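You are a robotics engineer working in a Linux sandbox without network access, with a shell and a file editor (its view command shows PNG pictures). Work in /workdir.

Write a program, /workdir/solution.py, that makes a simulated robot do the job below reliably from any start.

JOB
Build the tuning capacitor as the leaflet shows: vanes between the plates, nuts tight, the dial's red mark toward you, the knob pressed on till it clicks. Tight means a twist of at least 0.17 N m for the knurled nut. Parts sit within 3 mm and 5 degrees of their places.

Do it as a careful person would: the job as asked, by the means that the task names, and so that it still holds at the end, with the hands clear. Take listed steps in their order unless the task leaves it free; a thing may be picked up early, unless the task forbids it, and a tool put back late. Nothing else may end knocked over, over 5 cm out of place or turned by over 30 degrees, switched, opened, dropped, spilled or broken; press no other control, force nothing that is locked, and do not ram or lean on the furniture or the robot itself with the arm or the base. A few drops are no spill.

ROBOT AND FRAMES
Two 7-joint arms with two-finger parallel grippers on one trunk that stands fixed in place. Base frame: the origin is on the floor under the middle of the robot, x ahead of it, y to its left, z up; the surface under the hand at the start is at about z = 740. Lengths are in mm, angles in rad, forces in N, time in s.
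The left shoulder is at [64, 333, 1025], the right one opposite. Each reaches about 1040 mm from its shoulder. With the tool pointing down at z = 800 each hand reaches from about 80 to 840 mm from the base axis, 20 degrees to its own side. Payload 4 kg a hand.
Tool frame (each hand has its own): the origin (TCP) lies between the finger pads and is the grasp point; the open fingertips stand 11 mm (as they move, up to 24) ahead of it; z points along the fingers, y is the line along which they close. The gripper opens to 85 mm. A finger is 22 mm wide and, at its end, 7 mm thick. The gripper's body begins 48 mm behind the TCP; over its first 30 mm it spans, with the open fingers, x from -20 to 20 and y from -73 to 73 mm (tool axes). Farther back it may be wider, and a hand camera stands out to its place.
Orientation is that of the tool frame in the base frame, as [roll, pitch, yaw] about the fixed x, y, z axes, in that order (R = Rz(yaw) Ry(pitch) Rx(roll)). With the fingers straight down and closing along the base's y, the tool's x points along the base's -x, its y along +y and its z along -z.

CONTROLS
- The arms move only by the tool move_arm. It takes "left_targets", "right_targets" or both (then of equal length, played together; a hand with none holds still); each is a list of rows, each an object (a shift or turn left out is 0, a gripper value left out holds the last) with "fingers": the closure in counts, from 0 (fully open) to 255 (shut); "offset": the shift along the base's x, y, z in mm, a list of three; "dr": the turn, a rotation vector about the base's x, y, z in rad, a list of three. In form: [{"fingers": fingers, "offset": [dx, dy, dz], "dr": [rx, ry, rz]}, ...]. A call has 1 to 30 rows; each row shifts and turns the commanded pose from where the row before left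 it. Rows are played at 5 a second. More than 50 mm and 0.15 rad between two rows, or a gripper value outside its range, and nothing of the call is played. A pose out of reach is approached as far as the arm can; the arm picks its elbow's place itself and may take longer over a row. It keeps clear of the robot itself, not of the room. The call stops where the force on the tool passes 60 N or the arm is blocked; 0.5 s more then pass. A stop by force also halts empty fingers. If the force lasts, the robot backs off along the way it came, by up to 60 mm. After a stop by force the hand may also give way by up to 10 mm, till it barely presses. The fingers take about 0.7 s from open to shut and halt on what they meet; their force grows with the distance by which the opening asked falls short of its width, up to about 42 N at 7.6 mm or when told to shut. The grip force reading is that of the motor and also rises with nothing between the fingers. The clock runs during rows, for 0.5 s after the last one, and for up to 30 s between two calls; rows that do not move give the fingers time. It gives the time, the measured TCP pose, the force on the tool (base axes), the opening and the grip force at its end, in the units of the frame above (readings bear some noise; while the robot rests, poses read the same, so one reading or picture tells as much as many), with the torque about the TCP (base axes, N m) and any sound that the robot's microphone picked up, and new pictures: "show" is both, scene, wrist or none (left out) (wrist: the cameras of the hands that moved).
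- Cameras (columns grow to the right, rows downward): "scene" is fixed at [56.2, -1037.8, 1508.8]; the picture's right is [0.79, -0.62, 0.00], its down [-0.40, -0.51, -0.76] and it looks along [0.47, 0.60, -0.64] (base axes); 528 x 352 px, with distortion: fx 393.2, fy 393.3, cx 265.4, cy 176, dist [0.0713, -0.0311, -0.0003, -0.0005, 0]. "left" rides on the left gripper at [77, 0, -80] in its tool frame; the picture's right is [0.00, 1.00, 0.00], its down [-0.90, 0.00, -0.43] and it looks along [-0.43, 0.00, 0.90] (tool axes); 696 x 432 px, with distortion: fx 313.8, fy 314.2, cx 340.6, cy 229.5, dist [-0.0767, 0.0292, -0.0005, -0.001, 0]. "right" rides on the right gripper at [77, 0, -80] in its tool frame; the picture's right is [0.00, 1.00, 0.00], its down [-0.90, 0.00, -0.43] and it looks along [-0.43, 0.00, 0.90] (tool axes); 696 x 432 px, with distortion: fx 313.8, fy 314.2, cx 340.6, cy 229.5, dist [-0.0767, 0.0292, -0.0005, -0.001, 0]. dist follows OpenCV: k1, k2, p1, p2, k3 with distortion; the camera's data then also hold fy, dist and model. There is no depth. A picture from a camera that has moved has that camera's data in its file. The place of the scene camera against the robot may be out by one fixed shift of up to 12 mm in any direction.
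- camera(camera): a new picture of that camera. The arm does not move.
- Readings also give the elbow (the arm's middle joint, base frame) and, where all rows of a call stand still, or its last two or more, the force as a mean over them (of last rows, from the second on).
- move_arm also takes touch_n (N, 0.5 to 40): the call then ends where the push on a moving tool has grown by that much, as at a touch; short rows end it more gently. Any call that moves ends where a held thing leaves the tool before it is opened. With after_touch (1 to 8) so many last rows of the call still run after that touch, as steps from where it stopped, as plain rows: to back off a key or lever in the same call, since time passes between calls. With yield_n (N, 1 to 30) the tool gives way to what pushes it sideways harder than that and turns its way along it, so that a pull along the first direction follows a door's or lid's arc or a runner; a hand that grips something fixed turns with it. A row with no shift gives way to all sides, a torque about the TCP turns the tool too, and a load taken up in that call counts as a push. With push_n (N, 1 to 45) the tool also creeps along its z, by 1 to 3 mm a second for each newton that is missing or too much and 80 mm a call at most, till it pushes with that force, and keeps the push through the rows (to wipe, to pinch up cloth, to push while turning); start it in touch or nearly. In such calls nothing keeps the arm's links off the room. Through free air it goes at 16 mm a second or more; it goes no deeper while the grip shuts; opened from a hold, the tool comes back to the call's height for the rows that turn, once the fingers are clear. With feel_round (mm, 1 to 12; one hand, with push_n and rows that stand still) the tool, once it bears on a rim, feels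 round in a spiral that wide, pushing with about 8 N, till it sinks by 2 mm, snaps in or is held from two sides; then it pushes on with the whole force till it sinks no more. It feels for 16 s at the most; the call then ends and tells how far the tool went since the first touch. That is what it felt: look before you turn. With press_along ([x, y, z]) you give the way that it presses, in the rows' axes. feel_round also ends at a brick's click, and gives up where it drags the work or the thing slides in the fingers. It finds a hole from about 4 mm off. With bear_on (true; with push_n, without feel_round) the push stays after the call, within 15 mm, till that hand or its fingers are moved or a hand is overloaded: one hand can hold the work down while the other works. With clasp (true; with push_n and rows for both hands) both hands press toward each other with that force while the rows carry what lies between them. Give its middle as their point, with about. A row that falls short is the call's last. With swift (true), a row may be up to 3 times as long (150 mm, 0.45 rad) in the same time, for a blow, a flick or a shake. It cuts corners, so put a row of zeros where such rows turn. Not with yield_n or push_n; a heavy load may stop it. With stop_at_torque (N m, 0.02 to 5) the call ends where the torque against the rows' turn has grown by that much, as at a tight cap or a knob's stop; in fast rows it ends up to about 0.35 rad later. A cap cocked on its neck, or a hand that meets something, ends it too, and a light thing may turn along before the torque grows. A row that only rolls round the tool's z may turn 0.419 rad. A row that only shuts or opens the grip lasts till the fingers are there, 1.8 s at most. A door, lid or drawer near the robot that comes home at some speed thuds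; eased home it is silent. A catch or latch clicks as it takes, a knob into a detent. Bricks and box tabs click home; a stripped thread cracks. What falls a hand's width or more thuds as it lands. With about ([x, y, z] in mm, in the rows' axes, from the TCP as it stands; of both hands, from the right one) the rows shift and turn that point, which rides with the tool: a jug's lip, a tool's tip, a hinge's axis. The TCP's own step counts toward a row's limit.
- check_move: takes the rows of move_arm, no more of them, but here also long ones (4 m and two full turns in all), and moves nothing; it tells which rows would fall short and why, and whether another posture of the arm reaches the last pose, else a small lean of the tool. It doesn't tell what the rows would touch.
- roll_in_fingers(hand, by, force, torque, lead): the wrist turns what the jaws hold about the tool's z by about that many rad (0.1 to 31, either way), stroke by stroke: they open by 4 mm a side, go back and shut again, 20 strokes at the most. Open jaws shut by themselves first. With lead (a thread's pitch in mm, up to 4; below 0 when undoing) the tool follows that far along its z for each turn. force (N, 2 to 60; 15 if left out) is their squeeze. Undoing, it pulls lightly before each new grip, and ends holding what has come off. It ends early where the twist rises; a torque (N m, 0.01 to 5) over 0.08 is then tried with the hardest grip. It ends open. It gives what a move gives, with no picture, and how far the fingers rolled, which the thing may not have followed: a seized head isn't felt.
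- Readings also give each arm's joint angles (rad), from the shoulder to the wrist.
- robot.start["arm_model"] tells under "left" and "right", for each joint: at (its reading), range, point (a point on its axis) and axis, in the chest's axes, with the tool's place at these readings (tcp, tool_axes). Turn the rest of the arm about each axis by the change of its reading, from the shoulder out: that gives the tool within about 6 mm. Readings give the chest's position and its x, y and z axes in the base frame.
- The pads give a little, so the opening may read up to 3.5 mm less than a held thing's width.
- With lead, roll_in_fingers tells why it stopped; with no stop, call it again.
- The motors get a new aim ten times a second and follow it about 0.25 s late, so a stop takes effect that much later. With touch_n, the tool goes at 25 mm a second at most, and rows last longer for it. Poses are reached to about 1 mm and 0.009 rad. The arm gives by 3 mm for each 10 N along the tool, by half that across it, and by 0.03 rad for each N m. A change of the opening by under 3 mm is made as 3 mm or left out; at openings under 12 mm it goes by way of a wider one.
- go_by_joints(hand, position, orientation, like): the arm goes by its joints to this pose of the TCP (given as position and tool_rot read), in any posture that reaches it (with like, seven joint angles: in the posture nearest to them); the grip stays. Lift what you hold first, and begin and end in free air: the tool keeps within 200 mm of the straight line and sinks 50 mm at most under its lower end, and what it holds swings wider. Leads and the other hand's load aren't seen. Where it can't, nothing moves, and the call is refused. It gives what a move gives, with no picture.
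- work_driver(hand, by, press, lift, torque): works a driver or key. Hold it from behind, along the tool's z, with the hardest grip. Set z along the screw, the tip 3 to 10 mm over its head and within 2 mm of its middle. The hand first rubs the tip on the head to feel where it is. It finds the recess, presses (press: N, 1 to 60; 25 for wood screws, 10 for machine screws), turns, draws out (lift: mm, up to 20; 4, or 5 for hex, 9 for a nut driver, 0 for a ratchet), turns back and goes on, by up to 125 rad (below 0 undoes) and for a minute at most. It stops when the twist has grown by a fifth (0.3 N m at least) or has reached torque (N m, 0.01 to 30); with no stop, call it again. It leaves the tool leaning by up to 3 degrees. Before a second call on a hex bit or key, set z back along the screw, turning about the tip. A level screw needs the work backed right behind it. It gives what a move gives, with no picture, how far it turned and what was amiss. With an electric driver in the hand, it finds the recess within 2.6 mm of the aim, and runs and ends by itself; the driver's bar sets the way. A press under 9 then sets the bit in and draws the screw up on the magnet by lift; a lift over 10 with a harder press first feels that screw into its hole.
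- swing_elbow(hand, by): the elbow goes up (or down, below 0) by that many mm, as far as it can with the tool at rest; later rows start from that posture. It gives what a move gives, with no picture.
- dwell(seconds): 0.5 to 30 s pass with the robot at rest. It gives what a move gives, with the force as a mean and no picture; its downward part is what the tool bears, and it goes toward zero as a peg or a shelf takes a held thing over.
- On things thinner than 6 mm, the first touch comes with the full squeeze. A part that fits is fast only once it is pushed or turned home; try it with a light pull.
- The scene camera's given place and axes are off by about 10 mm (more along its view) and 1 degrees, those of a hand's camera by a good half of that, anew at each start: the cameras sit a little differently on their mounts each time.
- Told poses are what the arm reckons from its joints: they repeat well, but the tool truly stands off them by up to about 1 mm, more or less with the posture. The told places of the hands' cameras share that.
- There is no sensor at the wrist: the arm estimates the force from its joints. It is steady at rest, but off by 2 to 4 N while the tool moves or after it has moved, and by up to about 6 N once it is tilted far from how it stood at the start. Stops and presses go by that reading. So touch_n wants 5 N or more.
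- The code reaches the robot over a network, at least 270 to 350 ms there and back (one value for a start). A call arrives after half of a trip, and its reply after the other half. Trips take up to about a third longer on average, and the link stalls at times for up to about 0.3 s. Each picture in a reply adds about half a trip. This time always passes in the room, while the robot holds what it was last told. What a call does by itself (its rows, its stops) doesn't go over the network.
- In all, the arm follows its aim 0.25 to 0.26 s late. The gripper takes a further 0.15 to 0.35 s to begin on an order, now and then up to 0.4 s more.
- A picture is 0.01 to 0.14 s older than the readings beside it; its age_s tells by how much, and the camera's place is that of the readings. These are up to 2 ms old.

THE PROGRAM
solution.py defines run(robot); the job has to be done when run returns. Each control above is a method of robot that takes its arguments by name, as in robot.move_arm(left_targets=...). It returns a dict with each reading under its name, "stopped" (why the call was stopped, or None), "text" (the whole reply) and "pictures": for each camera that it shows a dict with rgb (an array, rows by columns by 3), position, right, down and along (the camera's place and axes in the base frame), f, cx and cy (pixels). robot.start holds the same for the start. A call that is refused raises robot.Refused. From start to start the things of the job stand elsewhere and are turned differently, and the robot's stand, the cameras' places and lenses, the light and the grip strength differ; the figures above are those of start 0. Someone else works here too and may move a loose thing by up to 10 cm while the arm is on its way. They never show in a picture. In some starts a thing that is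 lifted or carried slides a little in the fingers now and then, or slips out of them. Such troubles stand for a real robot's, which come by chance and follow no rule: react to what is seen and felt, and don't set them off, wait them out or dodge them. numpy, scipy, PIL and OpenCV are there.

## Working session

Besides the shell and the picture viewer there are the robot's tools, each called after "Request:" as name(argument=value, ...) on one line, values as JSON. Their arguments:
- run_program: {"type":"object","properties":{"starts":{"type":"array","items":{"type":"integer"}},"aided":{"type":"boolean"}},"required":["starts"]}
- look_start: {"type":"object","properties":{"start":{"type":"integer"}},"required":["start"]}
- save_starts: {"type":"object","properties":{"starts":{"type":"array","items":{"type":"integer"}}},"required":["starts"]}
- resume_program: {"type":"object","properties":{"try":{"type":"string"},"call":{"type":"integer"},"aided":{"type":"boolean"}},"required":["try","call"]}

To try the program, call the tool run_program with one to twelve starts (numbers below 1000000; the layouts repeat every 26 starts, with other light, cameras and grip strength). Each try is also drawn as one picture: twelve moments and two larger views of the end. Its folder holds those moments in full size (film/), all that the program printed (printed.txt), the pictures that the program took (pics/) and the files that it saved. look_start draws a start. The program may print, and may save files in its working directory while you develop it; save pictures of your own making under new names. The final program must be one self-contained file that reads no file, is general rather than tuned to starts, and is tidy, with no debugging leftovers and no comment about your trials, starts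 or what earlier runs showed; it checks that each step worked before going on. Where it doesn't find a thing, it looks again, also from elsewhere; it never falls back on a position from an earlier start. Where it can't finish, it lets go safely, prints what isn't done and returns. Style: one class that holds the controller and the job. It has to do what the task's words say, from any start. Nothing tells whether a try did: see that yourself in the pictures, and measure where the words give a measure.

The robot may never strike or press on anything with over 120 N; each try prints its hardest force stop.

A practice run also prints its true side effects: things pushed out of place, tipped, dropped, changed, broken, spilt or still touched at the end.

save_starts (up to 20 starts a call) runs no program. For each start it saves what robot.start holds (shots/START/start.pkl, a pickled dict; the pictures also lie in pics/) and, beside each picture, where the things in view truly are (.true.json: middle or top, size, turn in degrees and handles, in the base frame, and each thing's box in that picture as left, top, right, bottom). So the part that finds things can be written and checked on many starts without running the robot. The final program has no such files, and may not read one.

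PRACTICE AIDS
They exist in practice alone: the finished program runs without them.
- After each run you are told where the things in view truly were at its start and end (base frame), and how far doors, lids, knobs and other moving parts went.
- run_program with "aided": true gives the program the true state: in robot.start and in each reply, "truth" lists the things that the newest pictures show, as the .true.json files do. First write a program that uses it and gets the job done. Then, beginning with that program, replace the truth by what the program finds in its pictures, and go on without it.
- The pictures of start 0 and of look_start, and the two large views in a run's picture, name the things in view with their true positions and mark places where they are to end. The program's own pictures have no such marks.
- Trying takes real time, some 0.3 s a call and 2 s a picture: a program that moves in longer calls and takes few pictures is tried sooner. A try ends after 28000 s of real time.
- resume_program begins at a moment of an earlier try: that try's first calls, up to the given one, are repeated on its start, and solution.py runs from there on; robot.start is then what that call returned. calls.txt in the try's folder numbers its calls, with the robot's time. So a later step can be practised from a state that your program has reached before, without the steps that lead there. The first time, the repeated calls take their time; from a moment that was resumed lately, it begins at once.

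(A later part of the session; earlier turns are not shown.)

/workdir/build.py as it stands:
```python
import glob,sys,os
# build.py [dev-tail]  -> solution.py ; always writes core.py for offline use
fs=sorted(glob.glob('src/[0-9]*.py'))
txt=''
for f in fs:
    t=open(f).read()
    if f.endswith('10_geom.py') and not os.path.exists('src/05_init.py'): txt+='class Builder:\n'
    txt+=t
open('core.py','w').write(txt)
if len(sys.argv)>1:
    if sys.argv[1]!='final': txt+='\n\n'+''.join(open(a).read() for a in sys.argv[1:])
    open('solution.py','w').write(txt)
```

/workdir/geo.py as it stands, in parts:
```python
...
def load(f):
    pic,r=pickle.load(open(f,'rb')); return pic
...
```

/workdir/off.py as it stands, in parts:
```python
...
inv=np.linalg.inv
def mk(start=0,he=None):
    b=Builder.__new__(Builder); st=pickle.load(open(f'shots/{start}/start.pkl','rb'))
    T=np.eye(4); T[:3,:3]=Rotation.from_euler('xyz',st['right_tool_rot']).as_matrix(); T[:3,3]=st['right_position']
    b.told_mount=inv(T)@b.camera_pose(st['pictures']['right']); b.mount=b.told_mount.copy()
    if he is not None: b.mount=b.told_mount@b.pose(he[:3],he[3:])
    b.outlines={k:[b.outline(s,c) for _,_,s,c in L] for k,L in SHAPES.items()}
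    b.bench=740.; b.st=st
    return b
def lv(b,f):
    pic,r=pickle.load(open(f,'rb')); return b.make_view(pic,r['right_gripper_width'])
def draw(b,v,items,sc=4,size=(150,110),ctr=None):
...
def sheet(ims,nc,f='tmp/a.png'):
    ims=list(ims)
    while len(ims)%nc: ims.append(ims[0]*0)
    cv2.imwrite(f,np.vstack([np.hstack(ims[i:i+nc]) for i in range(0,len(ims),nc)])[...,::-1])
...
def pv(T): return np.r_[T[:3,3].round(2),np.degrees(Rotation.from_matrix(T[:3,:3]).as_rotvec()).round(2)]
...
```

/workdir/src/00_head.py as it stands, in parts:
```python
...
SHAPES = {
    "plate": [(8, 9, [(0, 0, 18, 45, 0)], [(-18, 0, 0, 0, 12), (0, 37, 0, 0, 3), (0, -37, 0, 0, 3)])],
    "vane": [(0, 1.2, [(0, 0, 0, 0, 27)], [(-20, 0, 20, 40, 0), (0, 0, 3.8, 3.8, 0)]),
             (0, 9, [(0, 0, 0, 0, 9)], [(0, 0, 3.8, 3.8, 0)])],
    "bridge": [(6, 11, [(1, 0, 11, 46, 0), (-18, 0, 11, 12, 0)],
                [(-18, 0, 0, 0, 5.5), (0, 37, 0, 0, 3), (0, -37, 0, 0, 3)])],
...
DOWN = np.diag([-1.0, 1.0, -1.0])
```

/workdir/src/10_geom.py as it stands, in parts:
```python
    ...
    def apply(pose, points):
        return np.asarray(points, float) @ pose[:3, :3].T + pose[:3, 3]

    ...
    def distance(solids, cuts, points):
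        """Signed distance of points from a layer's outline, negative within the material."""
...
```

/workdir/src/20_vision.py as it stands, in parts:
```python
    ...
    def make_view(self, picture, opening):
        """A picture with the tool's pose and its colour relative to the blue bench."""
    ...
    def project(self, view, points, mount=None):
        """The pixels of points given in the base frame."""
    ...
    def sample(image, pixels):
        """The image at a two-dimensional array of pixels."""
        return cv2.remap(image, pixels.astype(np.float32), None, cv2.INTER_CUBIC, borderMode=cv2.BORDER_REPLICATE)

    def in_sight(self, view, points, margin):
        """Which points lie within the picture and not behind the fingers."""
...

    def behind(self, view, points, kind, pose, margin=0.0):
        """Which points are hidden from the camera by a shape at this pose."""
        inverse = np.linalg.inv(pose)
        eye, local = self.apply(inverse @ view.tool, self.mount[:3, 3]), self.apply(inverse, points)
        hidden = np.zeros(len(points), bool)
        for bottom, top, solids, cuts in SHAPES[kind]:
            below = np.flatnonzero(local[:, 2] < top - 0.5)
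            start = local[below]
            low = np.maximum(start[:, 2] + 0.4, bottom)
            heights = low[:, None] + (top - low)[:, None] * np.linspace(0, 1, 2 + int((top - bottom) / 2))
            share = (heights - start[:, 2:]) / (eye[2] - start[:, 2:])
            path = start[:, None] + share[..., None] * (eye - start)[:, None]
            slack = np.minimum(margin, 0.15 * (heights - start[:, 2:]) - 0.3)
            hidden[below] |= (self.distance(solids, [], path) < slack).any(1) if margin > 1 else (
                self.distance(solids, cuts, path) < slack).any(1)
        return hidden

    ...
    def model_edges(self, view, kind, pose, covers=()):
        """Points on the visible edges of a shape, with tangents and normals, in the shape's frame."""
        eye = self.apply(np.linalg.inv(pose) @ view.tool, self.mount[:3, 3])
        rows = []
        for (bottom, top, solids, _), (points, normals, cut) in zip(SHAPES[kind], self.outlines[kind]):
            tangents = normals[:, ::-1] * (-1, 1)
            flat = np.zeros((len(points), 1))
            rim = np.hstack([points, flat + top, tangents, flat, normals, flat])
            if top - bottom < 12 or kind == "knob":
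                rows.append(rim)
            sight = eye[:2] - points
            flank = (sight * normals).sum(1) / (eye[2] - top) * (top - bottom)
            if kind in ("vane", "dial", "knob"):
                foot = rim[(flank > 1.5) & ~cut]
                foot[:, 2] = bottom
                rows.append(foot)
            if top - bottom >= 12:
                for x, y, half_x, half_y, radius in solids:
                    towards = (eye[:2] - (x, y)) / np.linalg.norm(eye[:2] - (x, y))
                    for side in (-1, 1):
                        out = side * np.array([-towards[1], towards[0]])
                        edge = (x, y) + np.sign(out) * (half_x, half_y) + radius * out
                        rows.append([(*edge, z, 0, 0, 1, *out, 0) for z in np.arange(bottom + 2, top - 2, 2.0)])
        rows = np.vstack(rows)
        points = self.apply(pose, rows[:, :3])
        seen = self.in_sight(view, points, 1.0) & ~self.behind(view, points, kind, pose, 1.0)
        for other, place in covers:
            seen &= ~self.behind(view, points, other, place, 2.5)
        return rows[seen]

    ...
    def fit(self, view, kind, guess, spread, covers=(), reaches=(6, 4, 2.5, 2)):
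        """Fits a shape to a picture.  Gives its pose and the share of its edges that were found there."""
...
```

View /workdir/tmp/a.png

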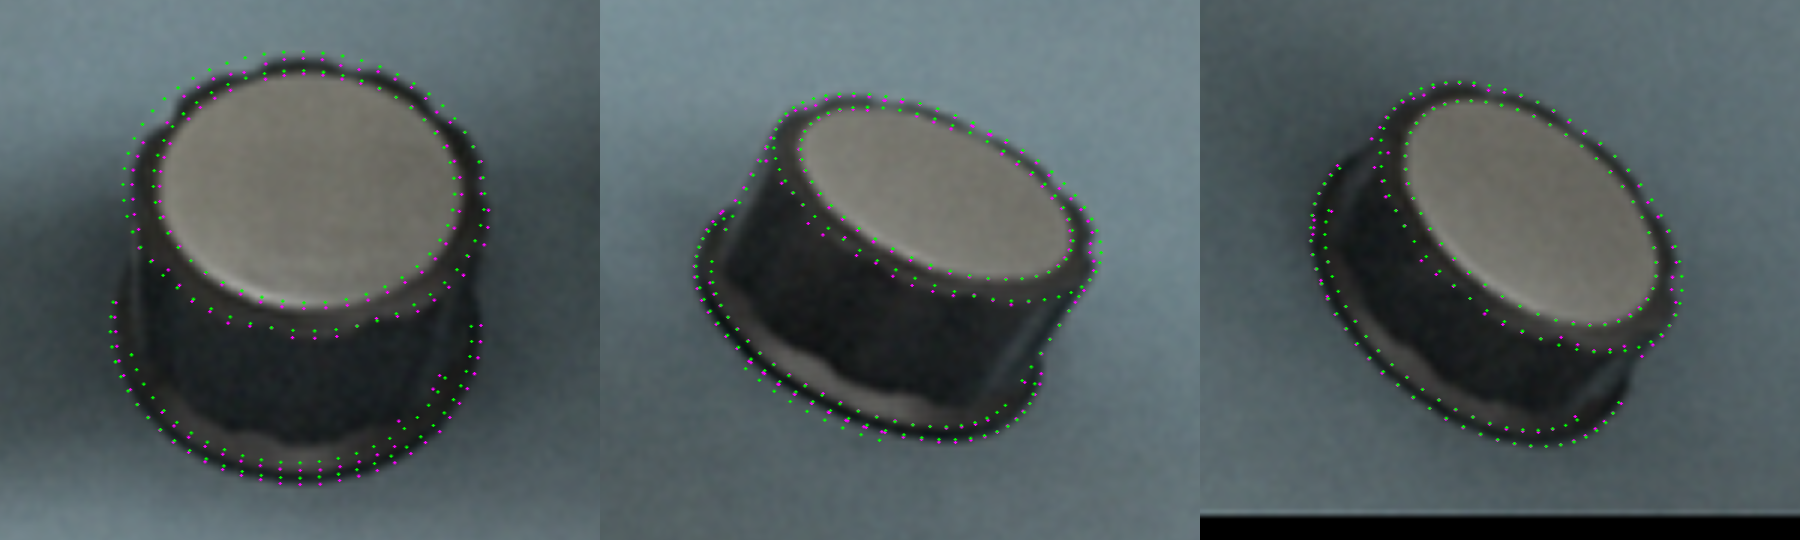

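```bash
cd /workdir; python3 - <<'E'
s=open('src/00_head.py').read()
a=s.index('    "dial":'); b=s.index('DOWN =')
s=s[:a]+'''    "dial": [(0, 1.6, [(0, 0, 0, 0, 22)], []),
             (1.6, 9, [(0, 0, 0, 0, 9)], [(0, 0, 3.8, 3.8, 0)])],
    "knob": [(0, 2, [(0, 0, 0, 0, 15.3)], []), (2, 18, [(0, 0, 0, 0, 13.6)], []),
             (18, 19, [(0, 0, 0, 0, 11.6)], [])],
    "jig": [(0, 10, [(7, 0, 39.8, 53.8, 1)], []), (10, 15.7, [(12, 0, 24.8, 45.8, 1)], []),
            (15.7, 28.5, [(0, 0, 0, 0, 7.8)], []),
            (15.7, 91, [(18, 37, 0, 0, 2.4), (18, -37, 0, 0, 2.4)], []),
            (28.5, 90, [(0, 0, 3.4, 3.4, 0)], []), (90, 103, [(0, 0, 0, 0, 3.05)], [])],
}
'''+s[b:]
s=s.replace('[(-20, 0, 20, 40, 0), (0, 0, 3.8, 3.8, 0)]),\n             (0, 9, [(0, 0, 0, 0, 9)], [(0, 0, 3.8, 3.8, 0)])','[(-20, 0, 20, 40, 0)]),\n             (0, 8.9, [(0, 0, 0, 0, 8.9)], [(0, 0, 3.75, 3.75, 0)])')
open('src/00_head.py','w').write(s)
s=open('src/20_vision.py').read()
a=s.index('            slack ='); b=s.index('        return hidden')
s=s[:a]+'''            slack = np.minimum(margin, 0.15 * (heights - start[:, 2:]) - 0.3)
            hidden[below] |= (self.distance(solids, cuts, path) < slack).any(1)
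'''+s[b:]
s=s.replace('''        seen = self.in_sight(view, points, 1.0) & ~self.behind(view, points, kind, pose, 1.0)
''','''        clear = self.apply(pose, rows[:, :3] + 0.8 * rows[:, 6:])
        seen = self.in_sight(view, points, 1.0) & ~self.behind(view, clear, kind, pose, 1.0)
''')
s=s.replace("slack = np.minimum(margin, 0.15 * (heights - start[:, 2:]) - 0.3)","slack = np.minimum(margin, 0.3 * margin)")
s=s.replace('''            slack = np.minimum(margin, 0.3 * margin)
            hidden[below] |= (self.distance(solids, cuts, path) < slack).any(1)
''','''            hidden[below] |= (self.distance(solids, cuts, path) < margin).any(1)
''').replace("kind, pose, 1.0)","kind, pose, 0.3)").replace("place, 2.5)","place, 1.5)").replace("kind, pose, margin=0.0):","kind, pose, margin):")
open('src/20_vision.py','w').write(s)
E
cat > src/30_detect.py <<'E'
    # ------------------------------------------------------------------ finding things on the bench

    @staticmethod
    def grid(centre, half, height, step=2.0):
        """A level square of points round a centre; rows run along x."""
        ticks = np.arange(-round(half / step), round(half / step) + 1) * step
        x, y = np.meshgrid(centre[0] + ticks, centre[1] + ticks, indexing="ij")
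        return np.stack([x, y, np.full_like(x, height)], -1)

    def colours(self, view, points):
        """How far the picture shows something other than bench, brass, and black at these points."""
        pixels = self.project(view, points)
        warmth, light = self.sample(view.warmth, pixels), self.sample(view.light, pixels)
        return (np.clip((warmth - 0.04) / 0.08, 0, 1), np.clip((warmth - 0.55) / 0.2, 0, 1),
                np.clip((-0.5 - light) / 0.4, 0, 1))

    def footprint(self, kind, points):
        """Signed distance from a shape as seen from above."""
        return np.min([self.distance(solids, cuts, points) for _, _, solids, cuts in SHAPES[kind]], 0)

    def candidates(self, view, kind, centre, half):
        """Where a flat template of this kind matches the picture, best first, as (score, pose)."""
        level = {"vane": 2, "dial": 2, "jig": 12}.get(kind, SHAPES[kind][-1][1])
        size = {"plate": 58, "bridge": 58, "jig": 80}.get(kind, 36)
        points = self.grid(centre, half + size, self.bench + level)
        solid, brass, dark = self.colours(view, points)
        seen = self.in_sight(view, points, 4).astype(np.float32)
        filled = {"vane": solid * (0.4 + 0.6 * brass), "dial": solid, "jig": solid,
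                  "knob": np.maximum(solid, dark) * (1 - brass)}.get(kind, solid * (1 - brass))
        gap = {"knob": 12, "nut": 8, "jig": 5}.get(kind, 1.5)
        yaws = {"nut": [0], "knob": [0], "dial": [0], "jig": range(-40, 41, 5)}.get(kind, range(0, 360, 8))
        scores = []
        for yaw in np.radians(yaws):
            local = self.apply(self.pose(turn=(0, 0, -yaw)), self.grid((0, 0), size, 0))
            away = self.footprint(kind, local) + (3 if kind == "knob" else 0)
            means = []
            for image, mask in ((filled, away < -0.5), (solid, (away > gap) & (away < gap + 5))):
                mask = (mask / mask.sum()).astype(np.float32)
                known = cv2.matchTemplate(seen, mask, cv2.TM_CCORR)
                means.append(cv2.matchTemplate(image * seen, mask, cv2.TM_CCORR) / np.maximum(known, 0.7))
            scores.append(means[0] - means[1])
        best, turns = np.max(scores, 0), np.radians(yaws)[np.argmax(scores, 0)]
        places = self.grid(centre, half, self.bench)
        found = []
        while best.max() > 0.6 and len(found) < 12:
            cell = np.unravel_index(best.argmax(), best.shape)
            found.append((float(best[cell]), self.pose(places[cell], (0, 0, turns[cell]))))
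            best[np.linalg.norm(places - places[cell], axis=2) < 28] = 0
        return found

    def rings(self, view, image, pose, height, radii, count=48):
        """An image's values on circles round a shape's axis; not a number where they are out of sight."""
        angles = np.linspace(0, 2 * np.pi, count, endpoint=False)
        radius, angle = np.meshgrid(radii, angles, indexing="ij")
        points = self.apply(pose, np.stack([radius * np.cos(angle), radius * np.sin(angle), 0 * angle + height], -1))
        return np.ma.array(self.sample(image, self.project(view, points)), mask=~self.in_sight(view, points, 1))

    def red_mark(self, view, pose):
        """The dial's pose turned so that its red mark points along -x, or None if no mark shows."""
        red = self.rings(view, view.red, pose, 1.6, np.arange(13, 19.1, 1), 180)
        weight = np.clip((red - np.ma.median(red)).filled(0) - 0.25, 0, 0.25).sum(0)
        if weight.sum() < 3:
            return None
        angle = np.angle(np.sum(weight * np.exp(1j * np.linspace(0, 2 * np.pi, 180, endpoint=False))))
        return pose @ self.pose(turn=(0, 0, angle - np.pi))

    def identify(self, view, kind, guess):
        """Fits a part lying near a guess and checks its looks.  Gives (pose, quality)."""
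        turn = 0.15 if kind in ("plate", "vane", "bridge") else 0
        if kind == "dial":
            guess = self.red_mark(view, guess)
            if guess is None:
                return None, 0.0
        pose, quality = self.fit(view, kind, guess, (4, 4, 0.3, 0, 0, turn), [("jig", self.jig)])
        if kind == "dial":
            pose = self.red_mark(view, pose)
        elif kind in ("nut", "knob"):
            top = SHAPES[kind][-1][1]
            centre, face, rim = (np.ma.median(self.rings(view, view.light, pose, top, radii))
                                 for radii in ((0.5, 1.2), (4.5, 6), (12.6,)))
            pierced = centre < face - 0.4
            if np.ma.is_masked(pierced) or pierced != (kind == "nut") or (kind == "knob" and not rim < face - 0.4):
                pose = None
        return pose, 0.0 if pose is None else quality

    def parts_in(self, view, centre, half, kinds=tuple(SHAPES)[:-1]):
        """The loose parts that a picture shows within a square of the bench."""
        found = []
        for kind in kinds:
            for score, guess in self.candidates(view, kind, centre, half):
                pose, quality = self.identify(view, kind, guess)
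                if quality > (0.35 if kind == "knob" else 0.55):
                    found.append(SimpleNamespace(kind=kind, pose=pose, score=score + quality))
        return found

    @staticmethod
    def distinct(parts):
        """Keeps the best of the finds that lie at one place."""
        kept = []
        for part in sorted(parts, key=lambda part: -part.score):
            if all(np.linalg.norm(part.pose[:2, 3] - other.pose[:2, 3]) > 22 for other in kept):
                kept.append(part)
        return kept

E
cat > t3.py <<'E'
from off import *
import time
names={'plate':'stator plate','vane':'rotor vane','bridge':'ceramic bridge','nut':'knurled nut','dial':'tuning dial','knob':'tuning knob'}
for s in range(26):
    b=mk(s); v=b.make_view(b.st['pictures']['right'],85); t0=time.time()
    c=b.candidates(v,'jig',(550,-500),350)
    b.jig,q=b.fit(v,'jig',c[0][1],(5,5,5,.01,.01,.1))
    T=json.load(open(f'shots/{s}/pics/000_right.true.json'))['things']
    F=b.distinct(b.parts_in(v,b.jig[:2,3],400)); bad=[]
    for f in F:
        d=min([np.linalg.norm(f.pose[:2,3]-t['centre'][:2]) for t in T if t['name']==names[f.kind]]+[999])
        if d>28: bad.append((f.kind,pv(f.pose)[:2],round(f.score,2)))
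    print(s,[round(x[0],2) for x in c],pv(b.jig)[[0,1,2,5]],round(q,2),len(F),len(T),bad,round(time.time()-t0,1))
b=mk(0,np.load('he0.npy'));C='runs/006_start0/';ims=[]
for k,off,tip in(('plate',(0,26),4.5+23),('vane',(0,0),27),('nut',(0,0),31),('bridge',(-8.5,0),26.5),('dial',(0,0),27)):
  for w in('grip','up'):
    v=lv(b,C+k+'_'+w+'.pkl'); G=b.pose((*off,tip),(0,0,np.pi/2)); G[:3,:3]=G[:3,:3]@DOWN
    T,q=b.fit(v,k,v.tool@inv(G),(2,2,1,.05,.05,.05)); print(k,w,pv(inv(G@inv(v.tool)@T)),round(q,2))
    if w=='up': ims.append(draw(b,v,[(k,T)],2.5 if k in('plate','bridge') else 5,(240,240) if k in('plate','bridge') else (120,120)))
sheet(ims,3)
E
python3 build.py; python3 t3.py
```

```text
0 [0.94] [ 523.61 -522.01  735.93    0.17] 0.96 14 16 [('nut', array([ 413.96, -463.19]), 1.31)] 3.4
1 [0.94] [ 533.58 -527.66  737.89   -0.61] 0.94 12 16 [] 3.2
2 [0.93] [ 526.33 -476.93  739.27   -0.1 ] 0.77 16 16 [('nut', array([ 639.8 , -523.37]), 1.35), ('nut', array([ 621.97, -454.41]), 1.34)] 3.3
3 [0.96] [ 570.59 -476.17  748.11   -0.29] 0.69 21 16 [('bridge', array([ 221.64, -390.95]), 1.55), ('bridge', array([ 221.08, -458.65]), 1.5), ('bridge', array([ 221.46, -419.5 ]), 1.49), ('plate', array([ 215.79, -340.34]), 1.45), ('plate', array([ 216.39, -285.21]), 1.45), ('bridge', array([ 225.07, -182.9 ]), 1.44), ('plate', array([ 216.13, -309.05]), 1.44), ('bridge', array([ 218.7 , -730.15]), 1.43), ('bridge', array([ 221.89, -363.96]), 1.39), ('plate', array([ 219.53, -242.99]), 1.39), ('nut', array([ 424.34, -360.71]), 1.34)] 3.4
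4 [0.92] [ 570.69 -471.46  734.62    0.39] 0.92 13 16 [] 3.3
5 [0.98] [ 581.56 -467.18  748.12   -0.11] 0.9 12 16 [] 3.3
6 [0.94] [ 564.42 -467.78  740.27    0.14] 0.73 10 16 [('nut', array([ 704.04, -431.4 ]), 1.53)] 3.3
7 [0.93, 0.75, 0.6] [ 577.45 -469.68  735.97    0.  ] 0.87 12 16 [('nut', array([ 710.26, -519.71]), 1.35), ('nut', array([ 704.01, -449.25]), 1.35)] 3.2
8 [0.95] [ 567.43 -523.7   745.14   -0.07] 0.79 16 16 [('nut', array([ 445.11, -549.92]), 1.4), ('nut', array([ 475.64, -483.88]), 1.34)] 3.2
9 [0.95] [ 575.   -464.53  746.35    0.16] 0.88 13 16 [('nut', array([ 726.95, -486.7 ]), 1.42)] 3.0
10 [0.95] [ 571.11 -470.15  738.42    0.2 ] 0.82 10 16 [('nut', array([ 461.01, -393.53]), 1.32), ('nut', array([ 443.09, -463.17]), 1.32)] 3.0
11 [0.94] [ 567.88 -466.08  738.54    0.36] 0.79 12 16 [('nut', array([ 436.12, -319.46]), 1.43), ('nut', array([ 405.62, -384.29]), 1.4)] 3.0
12 [0.94] [ 519.67 -474.24  737.65   -0.77] 0.94 14 16 [] 3.2
13 [0.95] [ 572.54 -470.92  742.01   -0.06] 0.94 17 16 [('nut', array([ 471.53, -444.21]), 1.4), ('nut', array([ 455.65, -515.44]), 1.33)] 3.2
14 [0.92] [ 571.4  -472.69  732.95   -0.22] 0.88 12 16 [('nut', array([ 465.83, -466.98]), 1.37)] 3.4
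15 [0.97] [ 528.41 -470.46  754.51   -0.08] 0.71 12 16 [('nut', array([ 655.04, -432.4 ]), 1.38), ('nut', array([ 662.03, -507.21]), 1.35)] 3.2
16 [0.95] [ 622.77 -478.14  748.45   -0.15] 0.76 17 16 [('plate', array([ 265.54, -314.37]), 1.58), ('bridge', array([ 268.83, -825.03]), 1.46), ('plate', array([ 266.02, -250.31]), 1.45), ('plate', array([ 265.68, -291.04]), 1.42), ('bridge', array([ 271.2 , -424.38]), 1.4), ('bridge', array([ 271.7 , -337.75]), 1.39), ('nut', array([ 468.55, -472.48]), 1.38), ('bridge', array([ 271. , -454.3]), 1.36), ('nut', array([ 540.62, -454.76]), 1.35)] 3.3
17 [0.94] [ 522.19 -474.72  744.64    0.56] 0.81 19 16 [('bridge', array([ 173.14, -859.18]), 1.52), ('bridge', array([ 172.61, -799.67]), 1.52), ('bridge', array([ 172.87, -829.77]), 1.52), ('nut', array([ 641.44, -460.47]), 1.46), ('nut', array([ 606.24, -523.37]), 1.42), ('plate', array([ 626.24, -489.25]), 1.24)] 3.1
18 [0.95] [ 566.92 -467.33  753.41   -0.38] 0.96 14 16 [('nut', array([ 720.36, -465.38]), 1.41), ('nut', array([ 668.07, -411.21]), 1.26)] 2.9
19 [0.94] [ 576.56 -482.25  737.9     0.45] 0.81 17 16 [('bridge', array([ 569.13, -141.59]), 1.31)] 3.2
20 [0.9] [ 566.76 -467.27  726.     -0.32] 0.73 12 16 [('vane', array([ 615.23, -571.38]), 1.59), ('nut', array([ 343.54, -312.4 ]), 1.35)] 3.0
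21 [0.94] [ 568.5  -477.51  747.02   -0.87] 0.68 14 16 [('nut', array([ 468.31, -459.96]), 1.39), ('nut', array([ 489.94, -529.77]), 1.36)] 2.9
22 [0.93] [ 524.46 -512.68  733.73    0.09] 0.75 11 16 [] 3.0
23 [0.95] [ 573.22 -467.51  750.14    0.45] 0.97 15 16 [('nut', array([ 496.16, -452.77]), 1.33)] 3.1
24 [0.95] [ 582.34 -473.46  744.55   -0.06] 0.94 14 16 [('nut', array([ 444.87, -523.17]), 1.34)] 3.0
25 [0.95] [ 620.32 -479.88  742.41   -0.23] 0.73 13 16 [('nut', array([ 469.06, -440.53]), 1.34), ('nut', array([ 457.78, -512.47]), 1.34)] 3.2
plate grip [-0.61 -3.39  0.32 -0.8   2.95 -0.57] 0.97
plate up [-0.47 -3.5   0.48 -0.88  2.37 -0.64] 0.78
vane grip [ 0.08 -0.88  0.33  0.08  0.85  0.53] 0.92
vane up [ 0.13 -0.36 -0.11 -0.5  -0.75  0.74] 0.85
nut grip [-1.45 -0.57 -0.33  0.55 -1.71  0.  ] 0.4
nut up [-1.49 -0.41 -0.54 -2.03 -0.57 -0.02] 0.46
bridge grip [-1.56  0.06  0.31  2.2  -0.2   1.96] 0.15
bridge up [-1.79  0.48 -0.29 -2.48 -0.95  0.92] 0.21
dial grip [ 0.2  -1.69 -0.53  0.24  0.34  0.16] 0.81
dial up [ 0.08 -0.92 -1.04 -0.74  0.31  0.02] 0.7
```

View /workdir/tmp/a.png

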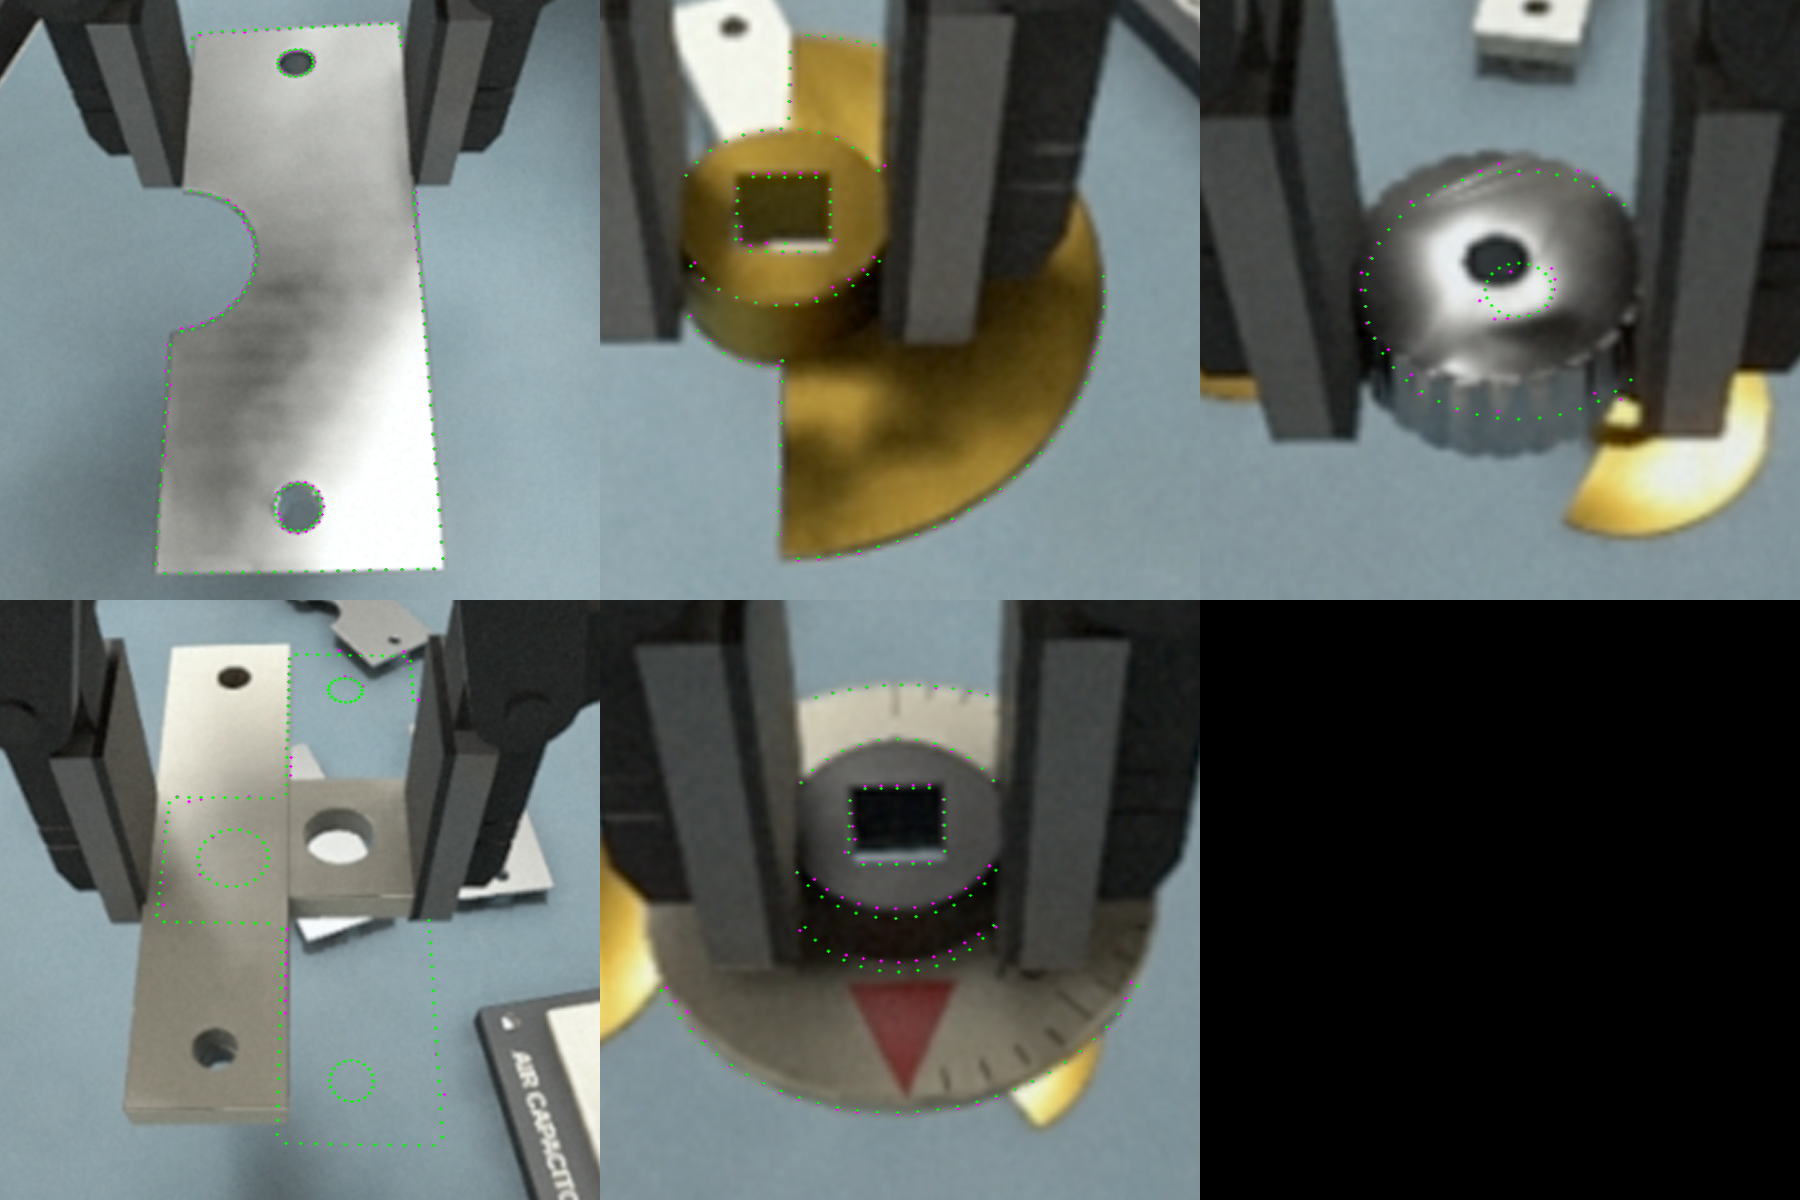

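```bash
cd /workdir; ls; ls src runs; cat build.py; cat src/00_head.py src/10_geom.py
```

```text
build.py
cal0.py
core.py
explib.py
geo.py
he0.npy
m1.py
m2.py
m3.py
m4.py
mont.py
off.py
pics
runs
shots
solution.py
src
start0
stats.py
stats2.py
t1.py
t2.py
t3.py
tile.py
tmp
runs:
002_start1
004_start0
005_start0
006_start0

src:
00_head.py
10_geom.py
20_vision.py
30_detect.py
import glob,sys,os
# build.py [dev-tail]  -> solution.py ; always writes core.py for offline use
fs=sorted(glob.glob('src/[0-9]*.py'))
txt=''
for f in fs:
    t=open(f).read()
    if f.endswith('10_geom.py') and not os.path.exists('src/05_init.py'): txt+='class Builder:\n'
    txt+=t
open('core.py','w').write(txt)
if len(sys.argv)>1:
    if sys.argv[1]!='final': txt+='\n\n'+''.join(open(a).read() for a in sys.argv[1:])
    open('solution.py','w').write(txt)
"""Builds the tuning capacitor on its jig with the right arm and its hand camera.

Lengths are in mm, angles in rad, poses are 4x4 matrices.  A part's frame has its origin on its
underside and, once the part is fitted, the axes of the jig: x away from the robot, z up.
"""
from types import SimpleNamespace

import cv2
import numpy as np
from scipy.optimize import least_squares
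from scipy.spatial.transform import Rotation

# A shape is a stack of layers (bottom, top, solids, cut-outs).  Each solid or cut-out is a
# rounded box (x, y, half length, half width, corner radius), so (x, y, 0, 0, r) is a disc.
SHAPES = {
    "plate": [(8, 9, [(0, 0, 18, 45, 0)], [(-18, 0, 0, 0, 12), (0, 37, 0, 0, 3), (0, -37, 0, 0, 3)])],
    "vane": [(0, 1.2, [(0, 0, 0, 0, 27)], [(-20, 0, 20, 40, 0)]),
             (0, 8.9, [(0, 0, 0, 0, 8.9)], [(0, 0, 3.75, 3.75, 0)])],
    "bridge": [(6, 11, [(1, 0, 11, 46, 0), (-18, 0, 11, 12, 0)],
                [(-18, 0, 0, 0, 5.5), (0, 37, 0, 0, 3), (0, -37, 0, 0, 3)])],
    "nut": [(6, 16, [(0, 0, 0, 0, 12)], [(0, 0, 0, 0, 2.6)])],
    "dial": [(0, 1.6, [(0, 0, 0, 0, 22)], []),
             (1.6, 9, [(0, 0, 0, 0, 9)], [(0, 0, 3.8, 3.8, 0)])],
    "knob": [(0, 2, [(0, 0, 0, 0, 15.3)], []), (2, 18, [(0, 0, 0, 0, 13.6)], []),
             (18, 19, [(0, 0, 0, 0, 11.6)], [])],
    "jig": [(0, 10, [(7, 0, 39.8, 53.8, 1)], []), (10, 15.7, [(12, 0, 24.8, 45.8, 1)], []),
            (15.7, 28.5, [(0, 0, 0, 0, 7.8)], []),
            (15.7, 91, [(18, 37, 0, 0, 2.4), (18, -37, 0, 0, 2.4)], []),
            (28.5, 90, [(0, 0, 3.4, 3.4, 0)], []), (90, 103, [(0, 0, 0, 0, 3.05)], [])],
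}
DOWN = np.diag([-1.0, 1.0, -1.0])


    # ------------------------------------------------------------------ geometry

    @staticmethod
    def pose(position=(0, 0, 0), turn=(0, 0, 0)):
        """The pose with this position and this rotation vector."""
        matrix = np.eye(4)
        matrix[:3, :3] = cv2.Rodrigues(np.array(turn, float))[0]
        matrix[:3, 3] = position
        return matrix

    @staticmethod
    def apply(pose, points):
        return np.asarray(points, float) @ pose[:3, :3].T + pose[:3, 3]

    @staticmethod
    def heading(pose):
        return np.arctan2(-pose[0, 1], pose[1, 1])

    @staticmethod
    def distance(solids, cuts, points):
        """Signed distance of points from a layer's outline, negative within the material."""
        def nearest(boxes):
            best = np.full(points.shape[:-1], np.inf)
            for x, y, half_x, half_y, radius in boxes:
                dx, dy = abs(points[..., 0] - x) - half_x, abs(points[..., 1] - y) - half_y
                outside = np.hypot(np.maximum(dx, 0), np.maximum(dy, 0))
                best = np.minimum(best, outside + np.minimum(np.maximum(dx, dy), 0) - radius)
            return best
        return np.maximum(nearest(solids), -nearest(cuts))

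    def outline(self, solids, cuts):
        """Evenly spaced points round a layer, their outward normals, and which belong to cut-outs."""
        rows = []
        for sign, boxes in ((1, solids), (-1, cuts)):
            for x, y, half_x, half_y, radius in boxes:
                if half_x == 0:
                    angles = np.linspace(0, 2 * np.pi, max(20, int(4 * radius)), endpoint=False)
                    rows += [(x + radius * np.cos(a), y + radius * np.sin(a),
                              sign * np.cos(a), sign * np.sin(a), sign < 0) for a in angles]
                    continue
                for side in (-1, 1):
                    for t in np.linspace(1.2 - half_y, half_y - 1.2, max(5, int(half_y))):
                        rows.append((x + side * (half_x + radius), y + t, sign * side, 0, sign < 0))
                    for t in np.linspace(1.2 - half_x, half_x - 1.2, max(5, int(half_x))):
                        rows.append((x + t, y + side * (half_y + radius), 0, sign * side, sign < 0))
        rows = np.array(rows, float)
        points, normals = rows[:, :2], rows[:, 2:4]
        keep = ((self.distance(solids, cuts, points + 0.6 * normals) > 0.5)
                & (self.distance(solids, cuts, points - 0.6 * normals) < -0.5))
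        return points[keep], normals[keep], rows[keep, 4] > 0

    @staticmethod
    def tip_length(opening):
        """How far the fingertips stand ahead of the TCP at this opening."""
        return float(np.interp(opening, (0, 18, 35, 52, 70, 85), (24.2, 24.2, 23.2, 20.9, 16.6, 11)))

    def gripper_boxes(self, opening):
        """The fingers, their links and the palm as boxes (low corner, high corner) in the tool frame."""
        tip, half = self.tip_length(opening), opening / 2
        finger = [(11, half, half + 7, 0, 6), (11, half, half + 13, 6, 37), (14, half, half + 30, 37, 50),
                  (18, half - 4, min(half + 39, 73), 50, 66), (20, 0, min(half + 54, 73), 66, 100)]
        boxes = []
        for half_x, inner, outer, low, high in finger:
            boxes.append(((-half_x, inner, tip - high), (half_x, outer, tip - low)))
            boxes.append(((-half_x, -outer, tip - high), (half_x, -inner, tip - low)))
        return np.array(boxes, float)
```

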